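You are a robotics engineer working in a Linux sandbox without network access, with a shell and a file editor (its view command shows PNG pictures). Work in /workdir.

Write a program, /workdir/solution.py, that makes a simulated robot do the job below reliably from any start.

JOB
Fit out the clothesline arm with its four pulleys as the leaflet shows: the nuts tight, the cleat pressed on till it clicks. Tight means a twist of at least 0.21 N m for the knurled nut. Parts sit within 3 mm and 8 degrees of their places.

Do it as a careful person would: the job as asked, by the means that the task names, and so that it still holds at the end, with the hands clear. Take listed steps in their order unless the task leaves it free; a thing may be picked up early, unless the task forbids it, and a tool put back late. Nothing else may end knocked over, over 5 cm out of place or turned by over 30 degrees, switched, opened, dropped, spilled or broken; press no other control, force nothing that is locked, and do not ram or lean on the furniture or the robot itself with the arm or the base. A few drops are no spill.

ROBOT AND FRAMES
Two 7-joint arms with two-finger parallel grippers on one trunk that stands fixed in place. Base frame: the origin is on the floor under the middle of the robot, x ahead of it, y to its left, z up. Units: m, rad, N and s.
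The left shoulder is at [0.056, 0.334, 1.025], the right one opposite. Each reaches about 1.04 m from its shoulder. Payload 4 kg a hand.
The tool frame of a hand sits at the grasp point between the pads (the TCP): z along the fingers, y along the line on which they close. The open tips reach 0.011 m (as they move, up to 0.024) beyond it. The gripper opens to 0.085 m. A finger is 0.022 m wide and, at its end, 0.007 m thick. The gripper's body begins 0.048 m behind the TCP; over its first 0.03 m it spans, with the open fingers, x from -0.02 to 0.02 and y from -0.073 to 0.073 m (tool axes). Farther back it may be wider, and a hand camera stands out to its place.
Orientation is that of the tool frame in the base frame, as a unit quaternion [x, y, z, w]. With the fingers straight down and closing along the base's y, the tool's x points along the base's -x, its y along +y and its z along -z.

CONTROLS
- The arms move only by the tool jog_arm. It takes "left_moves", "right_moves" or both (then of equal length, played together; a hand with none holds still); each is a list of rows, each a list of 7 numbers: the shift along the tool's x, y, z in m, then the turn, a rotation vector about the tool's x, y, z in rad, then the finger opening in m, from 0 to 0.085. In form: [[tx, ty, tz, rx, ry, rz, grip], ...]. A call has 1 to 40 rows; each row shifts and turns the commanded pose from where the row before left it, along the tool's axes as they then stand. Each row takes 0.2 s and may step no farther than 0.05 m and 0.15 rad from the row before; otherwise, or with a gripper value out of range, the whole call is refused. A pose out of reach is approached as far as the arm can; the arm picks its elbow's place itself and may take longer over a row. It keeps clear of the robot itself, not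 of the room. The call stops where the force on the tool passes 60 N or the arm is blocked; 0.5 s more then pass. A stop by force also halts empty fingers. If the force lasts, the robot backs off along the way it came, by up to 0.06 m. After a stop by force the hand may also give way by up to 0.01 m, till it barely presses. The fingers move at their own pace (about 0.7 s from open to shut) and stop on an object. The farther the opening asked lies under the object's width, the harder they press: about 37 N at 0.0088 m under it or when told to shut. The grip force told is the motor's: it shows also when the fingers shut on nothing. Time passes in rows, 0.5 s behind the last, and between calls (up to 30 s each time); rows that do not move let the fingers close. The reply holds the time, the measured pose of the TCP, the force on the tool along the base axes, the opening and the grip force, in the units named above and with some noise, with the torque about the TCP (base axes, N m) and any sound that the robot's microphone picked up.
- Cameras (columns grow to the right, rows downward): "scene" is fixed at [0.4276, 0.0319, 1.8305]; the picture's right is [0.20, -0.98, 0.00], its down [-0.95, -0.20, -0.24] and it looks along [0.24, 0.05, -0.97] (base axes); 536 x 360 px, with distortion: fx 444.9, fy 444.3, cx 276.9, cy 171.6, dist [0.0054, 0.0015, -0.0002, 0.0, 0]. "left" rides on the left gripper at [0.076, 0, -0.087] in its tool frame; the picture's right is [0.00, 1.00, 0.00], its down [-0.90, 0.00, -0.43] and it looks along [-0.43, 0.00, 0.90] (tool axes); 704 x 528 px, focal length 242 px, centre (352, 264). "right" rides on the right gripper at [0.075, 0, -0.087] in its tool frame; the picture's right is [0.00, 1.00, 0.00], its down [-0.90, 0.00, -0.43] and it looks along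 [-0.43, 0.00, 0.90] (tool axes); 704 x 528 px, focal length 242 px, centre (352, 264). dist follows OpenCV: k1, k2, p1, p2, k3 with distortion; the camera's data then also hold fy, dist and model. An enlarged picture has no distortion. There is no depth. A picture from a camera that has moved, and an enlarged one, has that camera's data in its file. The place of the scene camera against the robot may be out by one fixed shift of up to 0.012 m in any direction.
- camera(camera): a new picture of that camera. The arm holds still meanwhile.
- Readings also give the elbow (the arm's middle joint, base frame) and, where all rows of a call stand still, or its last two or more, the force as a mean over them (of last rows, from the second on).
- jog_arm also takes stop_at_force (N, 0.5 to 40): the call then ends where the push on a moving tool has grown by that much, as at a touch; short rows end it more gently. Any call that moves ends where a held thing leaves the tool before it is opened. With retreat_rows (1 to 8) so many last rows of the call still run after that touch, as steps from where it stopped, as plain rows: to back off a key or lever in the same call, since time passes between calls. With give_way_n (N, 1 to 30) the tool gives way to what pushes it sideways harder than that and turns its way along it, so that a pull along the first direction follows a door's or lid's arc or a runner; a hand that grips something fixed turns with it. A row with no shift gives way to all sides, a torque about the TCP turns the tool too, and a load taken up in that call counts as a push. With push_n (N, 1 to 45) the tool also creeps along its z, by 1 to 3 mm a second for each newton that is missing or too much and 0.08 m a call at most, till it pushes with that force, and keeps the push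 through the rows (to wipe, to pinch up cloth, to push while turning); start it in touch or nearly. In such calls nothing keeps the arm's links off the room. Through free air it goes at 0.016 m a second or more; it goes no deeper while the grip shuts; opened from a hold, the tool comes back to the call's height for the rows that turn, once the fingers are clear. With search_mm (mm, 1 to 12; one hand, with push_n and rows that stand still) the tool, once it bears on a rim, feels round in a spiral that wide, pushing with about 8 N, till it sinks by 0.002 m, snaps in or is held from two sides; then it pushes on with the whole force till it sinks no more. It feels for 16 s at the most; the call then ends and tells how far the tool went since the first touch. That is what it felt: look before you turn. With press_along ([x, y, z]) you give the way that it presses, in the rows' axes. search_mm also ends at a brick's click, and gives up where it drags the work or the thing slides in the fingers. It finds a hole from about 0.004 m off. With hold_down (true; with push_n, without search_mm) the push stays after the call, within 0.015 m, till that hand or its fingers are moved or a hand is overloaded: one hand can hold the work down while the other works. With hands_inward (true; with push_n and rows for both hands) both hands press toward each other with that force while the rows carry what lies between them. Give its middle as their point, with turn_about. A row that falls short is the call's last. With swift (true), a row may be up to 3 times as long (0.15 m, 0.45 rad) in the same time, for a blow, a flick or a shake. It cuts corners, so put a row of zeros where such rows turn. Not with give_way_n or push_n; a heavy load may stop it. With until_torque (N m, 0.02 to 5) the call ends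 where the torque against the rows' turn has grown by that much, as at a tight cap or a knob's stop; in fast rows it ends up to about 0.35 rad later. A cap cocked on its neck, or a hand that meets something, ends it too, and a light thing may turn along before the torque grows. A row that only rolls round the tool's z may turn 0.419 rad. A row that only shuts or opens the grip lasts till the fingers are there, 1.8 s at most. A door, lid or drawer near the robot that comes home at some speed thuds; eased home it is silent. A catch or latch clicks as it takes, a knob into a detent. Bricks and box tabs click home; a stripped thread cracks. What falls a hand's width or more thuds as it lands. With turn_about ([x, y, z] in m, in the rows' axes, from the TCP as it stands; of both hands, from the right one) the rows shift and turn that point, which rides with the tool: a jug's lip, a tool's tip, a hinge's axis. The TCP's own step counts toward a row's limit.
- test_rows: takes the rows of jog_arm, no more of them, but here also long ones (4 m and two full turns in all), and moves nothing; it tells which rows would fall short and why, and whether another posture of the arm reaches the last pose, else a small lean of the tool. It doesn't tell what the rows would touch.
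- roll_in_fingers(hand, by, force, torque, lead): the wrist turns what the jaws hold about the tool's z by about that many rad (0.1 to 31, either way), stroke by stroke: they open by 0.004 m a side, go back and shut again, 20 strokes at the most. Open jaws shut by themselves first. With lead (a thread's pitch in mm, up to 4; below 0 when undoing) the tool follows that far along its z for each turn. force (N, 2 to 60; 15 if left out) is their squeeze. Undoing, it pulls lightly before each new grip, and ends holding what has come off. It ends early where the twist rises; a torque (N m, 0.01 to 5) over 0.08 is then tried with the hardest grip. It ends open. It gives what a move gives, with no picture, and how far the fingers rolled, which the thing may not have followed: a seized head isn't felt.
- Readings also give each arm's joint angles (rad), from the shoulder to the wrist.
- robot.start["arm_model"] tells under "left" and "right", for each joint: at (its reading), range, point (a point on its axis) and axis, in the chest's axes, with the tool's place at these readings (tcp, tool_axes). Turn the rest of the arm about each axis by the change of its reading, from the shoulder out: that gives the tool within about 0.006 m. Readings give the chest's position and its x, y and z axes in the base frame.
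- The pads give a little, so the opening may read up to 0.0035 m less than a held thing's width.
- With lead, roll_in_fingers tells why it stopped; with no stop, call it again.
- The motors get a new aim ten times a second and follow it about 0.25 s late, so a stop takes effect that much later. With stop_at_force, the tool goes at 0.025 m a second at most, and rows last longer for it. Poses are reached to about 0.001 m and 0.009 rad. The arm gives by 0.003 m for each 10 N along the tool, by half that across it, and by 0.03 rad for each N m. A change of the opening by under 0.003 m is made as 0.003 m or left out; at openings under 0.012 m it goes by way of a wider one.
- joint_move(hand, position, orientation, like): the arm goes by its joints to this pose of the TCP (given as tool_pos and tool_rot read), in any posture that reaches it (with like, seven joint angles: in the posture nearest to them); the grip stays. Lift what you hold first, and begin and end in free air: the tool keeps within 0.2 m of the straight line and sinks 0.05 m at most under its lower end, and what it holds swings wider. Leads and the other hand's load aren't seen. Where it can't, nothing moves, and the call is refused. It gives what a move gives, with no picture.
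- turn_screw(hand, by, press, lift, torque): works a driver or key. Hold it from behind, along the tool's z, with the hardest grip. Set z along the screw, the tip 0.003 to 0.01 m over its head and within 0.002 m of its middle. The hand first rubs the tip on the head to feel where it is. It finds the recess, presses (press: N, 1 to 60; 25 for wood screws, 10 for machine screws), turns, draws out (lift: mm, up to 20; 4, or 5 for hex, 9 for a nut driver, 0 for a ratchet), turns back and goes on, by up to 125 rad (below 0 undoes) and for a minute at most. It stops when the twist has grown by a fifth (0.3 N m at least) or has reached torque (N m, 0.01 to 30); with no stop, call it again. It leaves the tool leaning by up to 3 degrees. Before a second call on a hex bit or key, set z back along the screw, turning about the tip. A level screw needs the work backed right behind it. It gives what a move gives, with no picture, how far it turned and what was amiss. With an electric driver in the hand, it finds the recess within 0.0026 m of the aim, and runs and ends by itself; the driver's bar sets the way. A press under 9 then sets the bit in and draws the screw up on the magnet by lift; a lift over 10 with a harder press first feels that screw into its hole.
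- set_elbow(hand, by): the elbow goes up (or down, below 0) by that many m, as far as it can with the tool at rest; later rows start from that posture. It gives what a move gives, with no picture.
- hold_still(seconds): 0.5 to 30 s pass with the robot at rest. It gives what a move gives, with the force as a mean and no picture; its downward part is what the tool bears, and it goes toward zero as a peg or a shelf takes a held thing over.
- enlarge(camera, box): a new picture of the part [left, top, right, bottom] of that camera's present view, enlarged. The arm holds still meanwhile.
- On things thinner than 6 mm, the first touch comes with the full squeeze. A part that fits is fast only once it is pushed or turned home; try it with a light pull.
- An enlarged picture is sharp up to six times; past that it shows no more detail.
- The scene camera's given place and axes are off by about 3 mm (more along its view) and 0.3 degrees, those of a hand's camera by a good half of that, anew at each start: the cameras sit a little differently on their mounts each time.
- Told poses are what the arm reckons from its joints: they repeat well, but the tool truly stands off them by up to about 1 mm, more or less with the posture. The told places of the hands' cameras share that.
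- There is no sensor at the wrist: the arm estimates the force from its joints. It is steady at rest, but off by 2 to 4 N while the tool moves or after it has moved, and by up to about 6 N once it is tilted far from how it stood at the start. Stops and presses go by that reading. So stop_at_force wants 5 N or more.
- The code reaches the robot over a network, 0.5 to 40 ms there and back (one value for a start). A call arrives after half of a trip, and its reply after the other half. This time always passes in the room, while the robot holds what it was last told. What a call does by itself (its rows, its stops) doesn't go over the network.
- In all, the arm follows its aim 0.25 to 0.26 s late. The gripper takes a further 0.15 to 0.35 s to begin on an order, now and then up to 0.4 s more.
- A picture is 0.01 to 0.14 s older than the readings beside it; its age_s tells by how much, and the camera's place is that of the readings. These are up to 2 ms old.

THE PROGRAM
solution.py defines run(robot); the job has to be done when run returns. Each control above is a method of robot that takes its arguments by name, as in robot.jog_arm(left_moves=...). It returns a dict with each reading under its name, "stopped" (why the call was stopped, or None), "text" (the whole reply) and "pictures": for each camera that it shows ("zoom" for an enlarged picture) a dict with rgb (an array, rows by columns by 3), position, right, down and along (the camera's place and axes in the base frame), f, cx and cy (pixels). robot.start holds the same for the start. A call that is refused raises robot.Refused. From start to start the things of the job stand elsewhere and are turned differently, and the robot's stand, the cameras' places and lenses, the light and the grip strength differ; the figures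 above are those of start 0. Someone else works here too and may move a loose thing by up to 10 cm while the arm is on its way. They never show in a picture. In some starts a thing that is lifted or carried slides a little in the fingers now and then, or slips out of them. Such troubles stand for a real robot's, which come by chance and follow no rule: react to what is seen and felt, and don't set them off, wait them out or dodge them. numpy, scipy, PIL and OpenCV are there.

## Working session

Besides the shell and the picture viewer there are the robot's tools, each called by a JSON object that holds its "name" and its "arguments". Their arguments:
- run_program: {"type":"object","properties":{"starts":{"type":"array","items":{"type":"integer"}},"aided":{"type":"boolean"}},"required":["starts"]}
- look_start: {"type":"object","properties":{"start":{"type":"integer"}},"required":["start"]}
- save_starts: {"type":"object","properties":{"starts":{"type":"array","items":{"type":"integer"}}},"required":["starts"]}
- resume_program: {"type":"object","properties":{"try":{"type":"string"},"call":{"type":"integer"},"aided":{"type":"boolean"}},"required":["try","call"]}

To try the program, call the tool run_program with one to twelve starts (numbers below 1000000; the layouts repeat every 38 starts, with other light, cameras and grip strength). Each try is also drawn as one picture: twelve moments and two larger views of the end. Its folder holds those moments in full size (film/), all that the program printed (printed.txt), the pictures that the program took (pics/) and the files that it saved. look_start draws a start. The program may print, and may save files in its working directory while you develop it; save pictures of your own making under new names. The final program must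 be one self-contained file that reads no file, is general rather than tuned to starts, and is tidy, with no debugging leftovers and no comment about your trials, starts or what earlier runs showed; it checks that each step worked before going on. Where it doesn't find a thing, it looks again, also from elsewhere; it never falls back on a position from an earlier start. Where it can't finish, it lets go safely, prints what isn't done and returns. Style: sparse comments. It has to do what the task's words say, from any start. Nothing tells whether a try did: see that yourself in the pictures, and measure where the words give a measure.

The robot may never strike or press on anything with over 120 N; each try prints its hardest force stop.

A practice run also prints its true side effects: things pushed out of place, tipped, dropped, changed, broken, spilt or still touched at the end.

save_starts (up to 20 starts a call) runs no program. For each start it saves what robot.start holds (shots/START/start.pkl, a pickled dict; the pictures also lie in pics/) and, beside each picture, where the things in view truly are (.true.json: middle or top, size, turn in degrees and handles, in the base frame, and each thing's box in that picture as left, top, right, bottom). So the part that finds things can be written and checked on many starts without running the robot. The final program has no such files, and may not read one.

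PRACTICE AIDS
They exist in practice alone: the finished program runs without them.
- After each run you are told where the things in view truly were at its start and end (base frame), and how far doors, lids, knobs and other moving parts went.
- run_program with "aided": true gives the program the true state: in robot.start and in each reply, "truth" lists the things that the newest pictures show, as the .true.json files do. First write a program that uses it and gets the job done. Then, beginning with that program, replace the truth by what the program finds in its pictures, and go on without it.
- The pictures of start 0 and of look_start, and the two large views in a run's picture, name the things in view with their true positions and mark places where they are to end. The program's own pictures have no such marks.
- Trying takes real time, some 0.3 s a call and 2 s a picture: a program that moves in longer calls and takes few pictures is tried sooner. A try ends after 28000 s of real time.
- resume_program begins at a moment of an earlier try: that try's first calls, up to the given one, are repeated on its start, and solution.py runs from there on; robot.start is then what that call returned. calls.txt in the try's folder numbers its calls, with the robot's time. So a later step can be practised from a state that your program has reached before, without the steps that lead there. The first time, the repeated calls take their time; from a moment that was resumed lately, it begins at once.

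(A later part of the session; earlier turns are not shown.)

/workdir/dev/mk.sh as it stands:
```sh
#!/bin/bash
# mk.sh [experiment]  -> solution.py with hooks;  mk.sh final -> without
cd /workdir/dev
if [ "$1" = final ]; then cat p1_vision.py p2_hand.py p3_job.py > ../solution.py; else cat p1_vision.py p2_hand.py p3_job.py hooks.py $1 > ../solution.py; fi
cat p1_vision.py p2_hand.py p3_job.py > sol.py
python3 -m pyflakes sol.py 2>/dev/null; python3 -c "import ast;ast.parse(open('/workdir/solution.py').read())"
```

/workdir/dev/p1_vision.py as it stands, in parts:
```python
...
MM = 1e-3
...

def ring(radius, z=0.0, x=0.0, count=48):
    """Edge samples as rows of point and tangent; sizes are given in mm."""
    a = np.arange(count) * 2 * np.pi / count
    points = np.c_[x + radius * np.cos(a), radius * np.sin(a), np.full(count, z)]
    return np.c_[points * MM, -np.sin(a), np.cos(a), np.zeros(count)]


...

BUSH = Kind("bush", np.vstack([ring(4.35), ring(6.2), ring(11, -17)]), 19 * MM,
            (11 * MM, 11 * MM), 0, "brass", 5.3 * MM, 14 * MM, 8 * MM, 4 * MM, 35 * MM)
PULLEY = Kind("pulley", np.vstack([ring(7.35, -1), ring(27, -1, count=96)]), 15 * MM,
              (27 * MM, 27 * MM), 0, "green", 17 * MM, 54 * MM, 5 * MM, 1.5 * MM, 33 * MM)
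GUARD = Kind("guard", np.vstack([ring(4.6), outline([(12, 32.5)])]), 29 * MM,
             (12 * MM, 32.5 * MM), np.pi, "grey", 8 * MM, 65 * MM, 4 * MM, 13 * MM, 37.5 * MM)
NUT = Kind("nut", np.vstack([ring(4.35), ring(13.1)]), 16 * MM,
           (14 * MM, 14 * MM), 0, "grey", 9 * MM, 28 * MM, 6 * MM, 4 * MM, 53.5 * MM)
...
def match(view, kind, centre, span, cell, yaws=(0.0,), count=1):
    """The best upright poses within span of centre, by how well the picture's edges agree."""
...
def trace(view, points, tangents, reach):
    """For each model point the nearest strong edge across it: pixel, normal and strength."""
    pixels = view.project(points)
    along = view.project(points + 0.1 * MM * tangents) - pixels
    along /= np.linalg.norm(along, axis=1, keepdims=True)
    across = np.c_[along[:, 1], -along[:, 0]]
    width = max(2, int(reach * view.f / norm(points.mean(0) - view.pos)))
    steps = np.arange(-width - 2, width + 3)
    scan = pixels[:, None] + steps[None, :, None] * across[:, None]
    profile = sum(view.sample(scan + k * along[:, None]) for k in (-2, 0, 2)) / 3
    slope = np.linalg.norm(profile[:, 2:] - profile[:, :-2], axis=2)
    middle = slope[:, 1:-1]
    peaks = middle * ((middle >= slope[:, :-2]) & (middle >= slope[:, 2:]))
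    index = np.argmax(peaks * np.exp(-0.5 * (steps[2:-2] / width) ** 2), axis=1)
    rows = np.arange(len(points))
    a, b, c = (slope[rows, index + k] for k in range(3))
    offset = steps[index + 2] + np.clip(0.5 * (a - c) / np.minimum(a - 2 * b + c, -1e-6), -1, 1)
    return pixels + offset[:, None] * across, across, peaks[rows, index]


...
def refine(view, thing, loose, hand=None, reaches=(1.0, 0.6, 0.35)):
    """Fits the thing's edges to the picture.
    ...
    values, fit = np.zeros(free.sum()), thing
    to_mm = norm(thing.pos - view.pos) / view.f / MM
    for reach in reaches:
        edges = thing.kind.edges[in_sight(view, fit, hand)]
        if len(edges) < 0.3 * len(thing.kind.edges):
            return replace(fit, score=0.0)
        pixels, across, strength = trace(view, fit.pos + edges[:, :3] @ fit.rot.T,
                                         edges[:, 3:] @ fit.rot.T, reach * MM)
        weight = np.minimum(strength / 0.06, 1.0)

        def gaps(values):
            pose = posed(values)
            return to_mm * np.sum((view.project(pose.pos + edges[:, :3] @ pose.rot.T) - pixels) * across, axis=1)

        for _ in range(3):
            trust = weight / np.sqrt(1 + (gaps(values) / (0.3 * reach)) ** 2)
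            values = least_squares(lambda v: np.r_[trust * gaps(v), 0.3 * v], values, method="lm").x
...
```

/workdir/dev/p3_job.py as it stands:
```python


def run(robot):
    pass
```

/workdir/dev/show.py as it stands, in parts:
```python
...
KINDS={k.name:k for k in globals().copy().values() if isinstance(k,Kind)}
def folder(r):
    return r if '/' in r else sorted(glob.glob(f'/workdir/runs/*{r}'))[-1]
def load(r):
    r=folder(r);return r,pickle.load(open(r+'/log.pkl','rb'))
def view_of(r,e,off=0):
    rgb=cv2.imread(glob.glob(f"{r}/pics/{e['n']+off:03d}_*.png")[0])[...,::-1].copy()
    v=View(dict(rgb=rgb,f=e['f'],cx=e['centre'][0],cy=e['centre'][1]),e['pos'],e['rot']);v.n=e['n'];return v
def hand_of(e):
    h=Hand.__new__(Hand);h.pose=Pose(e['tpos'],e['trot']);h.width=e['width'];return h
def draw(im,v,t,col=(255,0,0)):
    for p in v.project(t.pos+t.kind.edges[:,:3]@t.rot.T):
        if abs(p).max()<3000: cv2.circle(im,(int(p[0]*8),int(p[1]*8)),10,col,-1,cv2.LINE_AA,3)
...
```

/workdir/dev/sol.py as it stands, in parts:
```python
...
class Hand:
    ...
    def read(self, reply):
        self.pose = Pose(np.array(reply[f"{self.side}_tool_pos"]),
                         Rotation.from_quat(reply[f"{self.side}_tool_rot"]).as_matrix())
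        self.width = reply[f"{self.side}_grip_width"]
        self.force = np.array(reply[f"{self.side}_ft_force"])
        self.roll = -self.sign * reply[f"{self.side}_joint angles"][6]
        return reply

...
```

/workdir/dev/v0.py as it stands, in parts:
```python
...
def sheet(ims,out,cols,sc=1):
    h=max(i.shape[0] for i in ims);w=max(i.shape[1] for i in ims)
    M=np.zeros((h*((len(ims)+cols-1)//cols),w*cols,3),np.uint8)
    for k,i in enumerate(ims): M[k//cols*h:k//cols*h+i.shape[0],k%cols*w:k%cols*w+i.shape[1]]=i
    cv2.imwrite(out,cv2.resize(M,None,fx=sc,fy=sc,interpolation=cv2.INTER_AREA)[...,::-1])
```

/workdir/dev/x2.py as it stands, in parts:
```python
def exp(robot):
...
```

View /tmp/a.png

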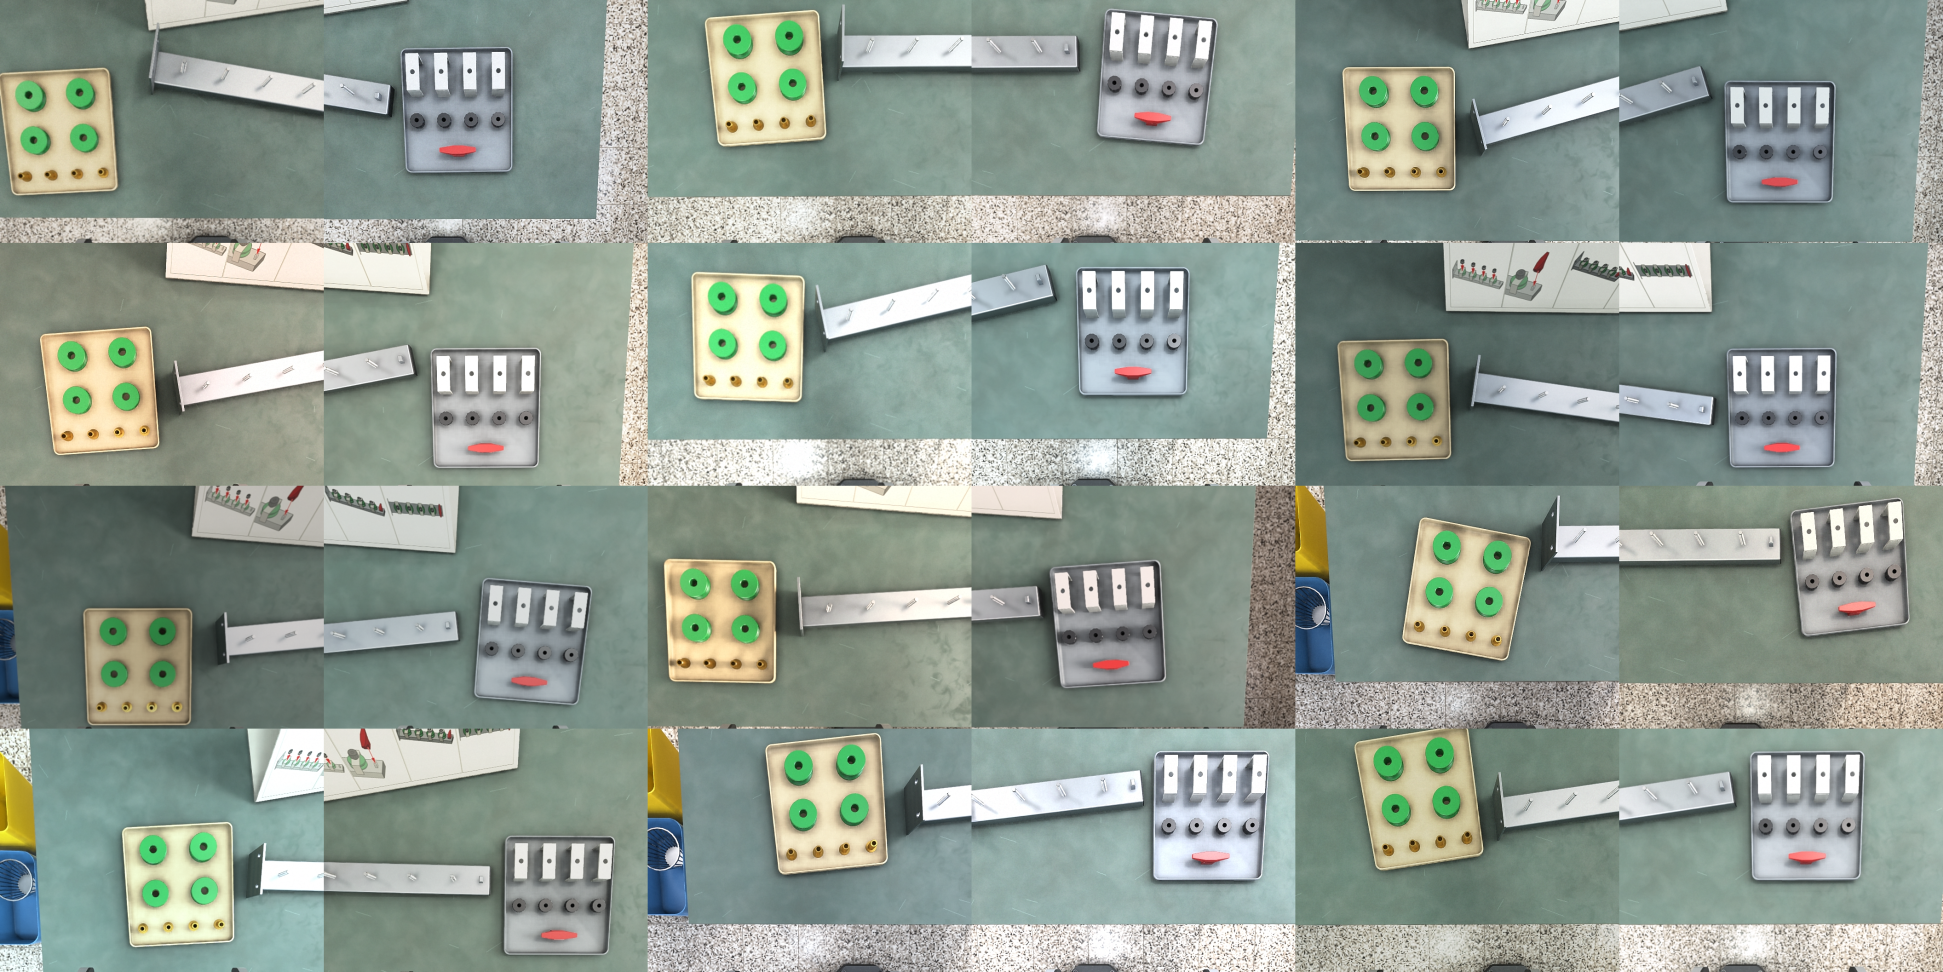

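```bash
cd /workdir; ls runs/007_start0 runs/007_start0/pics runs/007_start7 runs/007_start7/pics | tr '\n' ' '; df -h /workdir | tail -1
```

```text
runs/007_start0: calls.txt film film.png log.pkl notes.txt pics printed.txt solution.py  runs/007_start0/pics: 000_left.json 000_left.png 000_right.json 000_right.png 000_scene.json 000_scene.png 003_zoom.json 003_zoom.png 005_zoom.json 005_zoom.png 008_zoom.json 008_zoom.png 010_zoom.json 010_zoom.png 012_zoom.json 012_zoom.png 014_zoom.json 014_zoom.png 017_zoom.json 017_zoom.png 019_zoom.json 019_zoom.png 061_zoom.json 061_zoom.png 063_zoom.json 063_zoom.png 066_zoom.json 066_zoom.png 068_zoom.json 068_zoom.png 070_zoom.json 070_zoom.png 072_zoom.json 072_zoom.png 075_zoom.json 075_zoom.png 077_zoom.json 077_zoom.png 117_zoom.json 117_zoom.png  runs/007_start7: calls.txt film film.png log.pkl notes.txt pics printed.txt solution.py  runs/007_start7/pics: 000_left.json 000_left.png 000_right.json 000_right.png 000_scene.json 000_scene.png 003_zoom.json 003_zoom.png 005_zoom.json 005_zoom.png 008_zoom.json 008_zoom.png 010_zoom.json 010_zoom.png 012_zoom.json 012_zoom.png 015_zoom.json 015_zoom.png 017_zoom.json 017_zoom.png 019_zoom.json 019_zoom.png 061_zoom.json 061_zoom.png 063_zoom.json 063_zoom.png 066_zoom.json 066_zoom.png 068_zoom.json 068_zoom.png 070_zoom.json 070_zoom.png 072_zoom.json 072_zoom.png 075_zoom.json 075_zoom.png 077_zoom.json 077_zoom.png 117_zoom.json 117_zoom.png /dev/vda        252G  1.8G   80G   3% /
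```

```bash
cd /workdir/dev; python3 - <<'E'
s=open('show.py').read()
s=s.replace("""    r=folder(r);return r,pickle.load(open(r+'/log.pkl','rb'))""","""    r=folder(r);log=pickle.load(open(r+'/log.pkl','rb'))
    files=sorted(glob.glob(r+'/pics/*_zoom.png'),key=lambda p:int(p.split('/')[-1].split('_')[0]))
    views=[e for e in log if e['what']=='view']
    for e,f in zip(views[::-1],files[::-1]): e['file']=f
    return r,log""")
s=s.replace("""glob.glob(f"{r}/pics/{e['n']+off:03d}_*.png")[0]""","e['file']")
open('show.py','w').write(s)
E
rm /tmp/a.png; python3 show.py 007_start0 4 0.7 4-16 65
```

```text
(no output)
```

View /tmp/a.png

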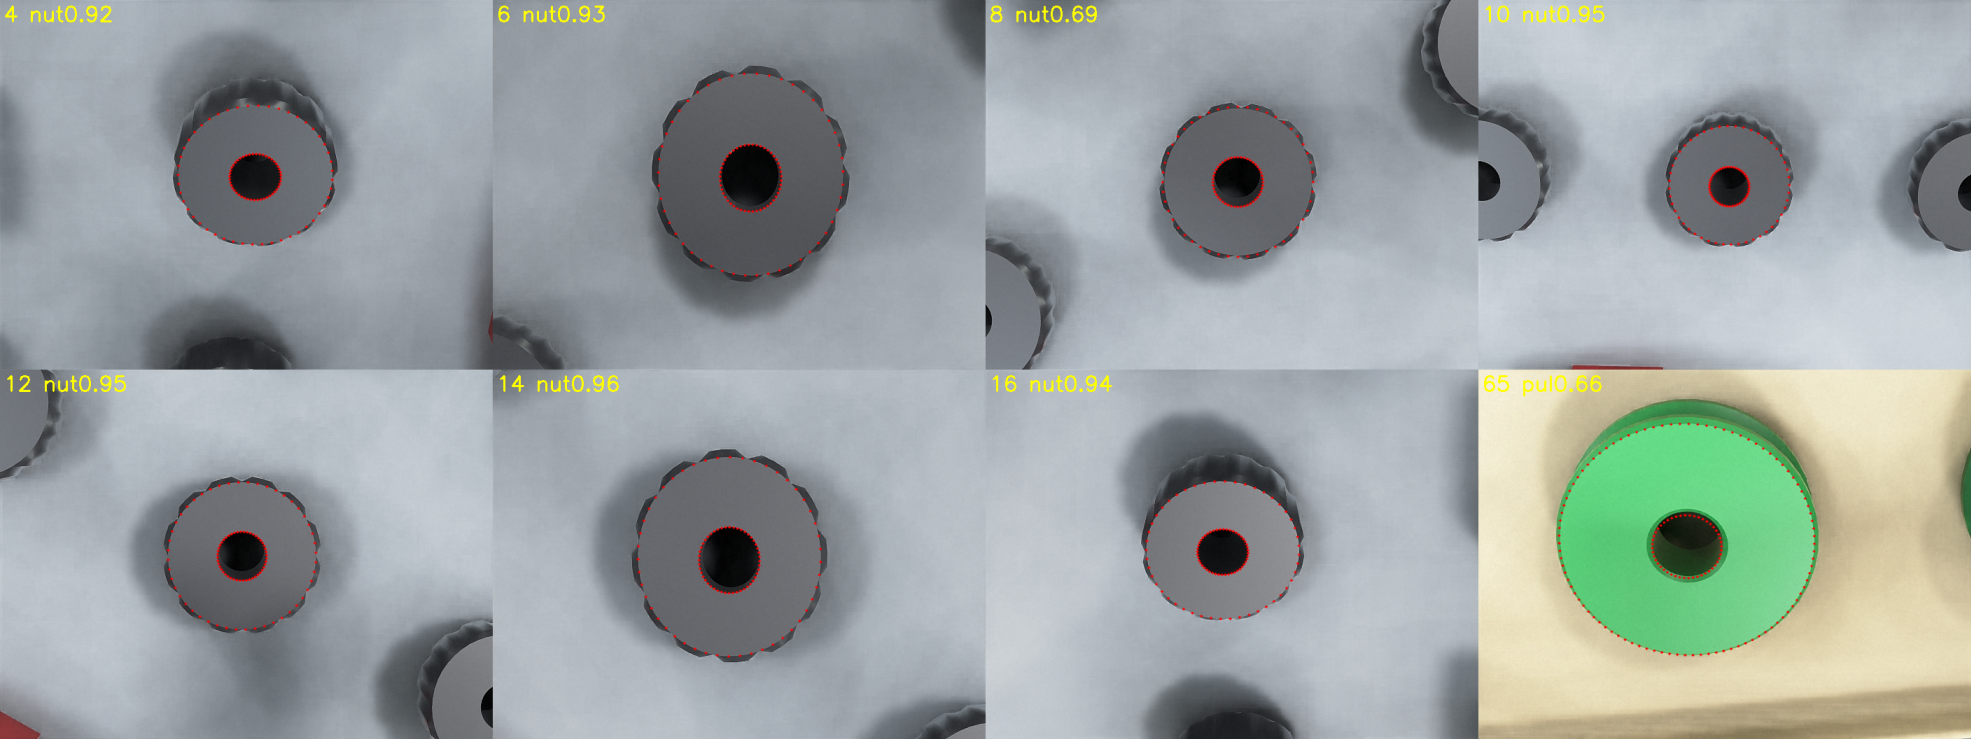

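```bash
cd /workdir/dev; python3 - <<'E'
s=open('p1_vision.py').read()
s=s.replace('''    """Edge samples as rows of point and tangent; sizes are given in mm."""
    a = np.arange(count) * 2 * np.pi / count
    points = np.c_[x + radius * np.cos(a), radius * np.sin(a), np.full(count, z)]
    return np.c_[points * MM, -np.sin(a), np.cos(a), np.zeros(count)]
''','''    """Edge samples as rows of point and tangent, with the face to their left; sizes in mm."""
    a = np.arange(count) * 2 * np.pi / count
    points = np.c_[radius * np.cos(a), radius * np.sin(a), np.full(count, z)]
    return np.c_[points * MM, -np.sin(a), np.cos(a), np.zeros(count)]


def hole(radius):
    return ring(radius) * (1, 1, 1, -1, -1, 1)
''').replace("def ring(radius, z=0.0, x=0.0, count=48)","def ring(radius, z=0.0, count=48)")
s=s.replace("np.vstack([ring(4.35), ring(6.2), ring(11, -17)])","np.vstack([hole(4.35), ring(6.2), ring(11, -17)])")
s=s.replace("np.vstack([ring(7.35, -1), ring(27, -1, count=96)])","np.vstack([hole(8.35), ring(26, count=96)])")
s=s.replace("[ring(4.6), outline","[hole(4.6), outline").replace("[ring(4.35), ring(13.1)]","[hole(4.35), ring(13.1)]")
s=s.replace('''"""For each model point the nearest strong edge across it: pixel, normal and strength."""''','''"""For each model point the first edge met on leaving the face: pixel, normal and strength."""''')
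s=s.replace("across = np.c_[along[:, 1], -along[:, 0]]","across = np.c_[-along[:, 1], along[:, 0]]")
s=s.replace('''    index = np.argmax(peaks * np.exp(-0.5 * (steps[2:-2] / width) ** 2), axis=1)
''','''    belief = peaks ** 3 / (peaks ** 3 + 0.018 ** 3) * np.exp(-0.3 * (steps[2:-2] / width) ** 2)
    index = np.argmax(belief / (1 - 0.9 * belief) * np.cumprod(1 - 0.9 * belief, axis=1), axis=1)
''')
s=s.replace("weight = np.minimum(strength / 0.06, 1.0)","weight = np.minimum(strength / 0.04, 1.0)")
open('p1_vision.py','w').write(s)
E
./mk.sh; cat > t6.py <<'E'
from show import *
ims=[]
for run in ('007_start0','007_start7','007_start14'):
    r,log=load(run)
    for f in log:
        if f['what']=='view': e=f;continue
        v=view_of(r,e);k=KINDS[f['kind']]
        t=match(v,k,f['pos0'],13*MM,0.5*MM)[0]
        o=refine(v,t,f['loose'],hand_of(e),(1.6,1.0,0.6,0.35))
        print(f"{k.name[0]} {o.pos[2]*1e3:.1f} {o.score:.2f}",end=' | ' if e['n'] not in(16,65) else '\n')
        im=v.rgb.copy();draw(im,v,o)
        if run=='007_start7': ims.append(im)
sheet(ims,'/tmp/a.png',5,0.55)
E
python3 t6.py
```

```text
n 757.8 0.98 | n 757.6 1.00 | n 757.9 0.96 | n 757.2 0.97 | n 758.5 1.00 | n 756.4 1.00 | n 757.5 1.00
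p 763.1 0.84 | p 762.5 1.00 | p 763.8 1.00 | p 762.1 1.00 | p 764.2 1.00 | p 762.7 1.00 | p 762.2 0.87
n 761.1 0.97 | n 761.4 0.97 | n 761.3 1.00 | n 760.4 0.97 | n 761.5 0.99 | n 761.3 1.00 | n 760.8 0.99
p 760.5 0.87 | p 760.3 1.00 | p 760.7 1.00 | p 760.2 1.00 | p 760.6 1.00 | p 760.1 1.00 | p 760.2 0.86
n 758.3 0.97 | n 758.7 0.92 | n 757.9 0.92 | n 757.9 0.94 | n 758.2 0.93 | n 758.4 0.97 | n 758.5 0.94
p 757.4 0.85 | p 757.1 0.88 | p 757.7 0.93 | p 757.0 0.88 | p 757.5 0.97 | p 756.9 0.97 | p 757.1 0.87
```

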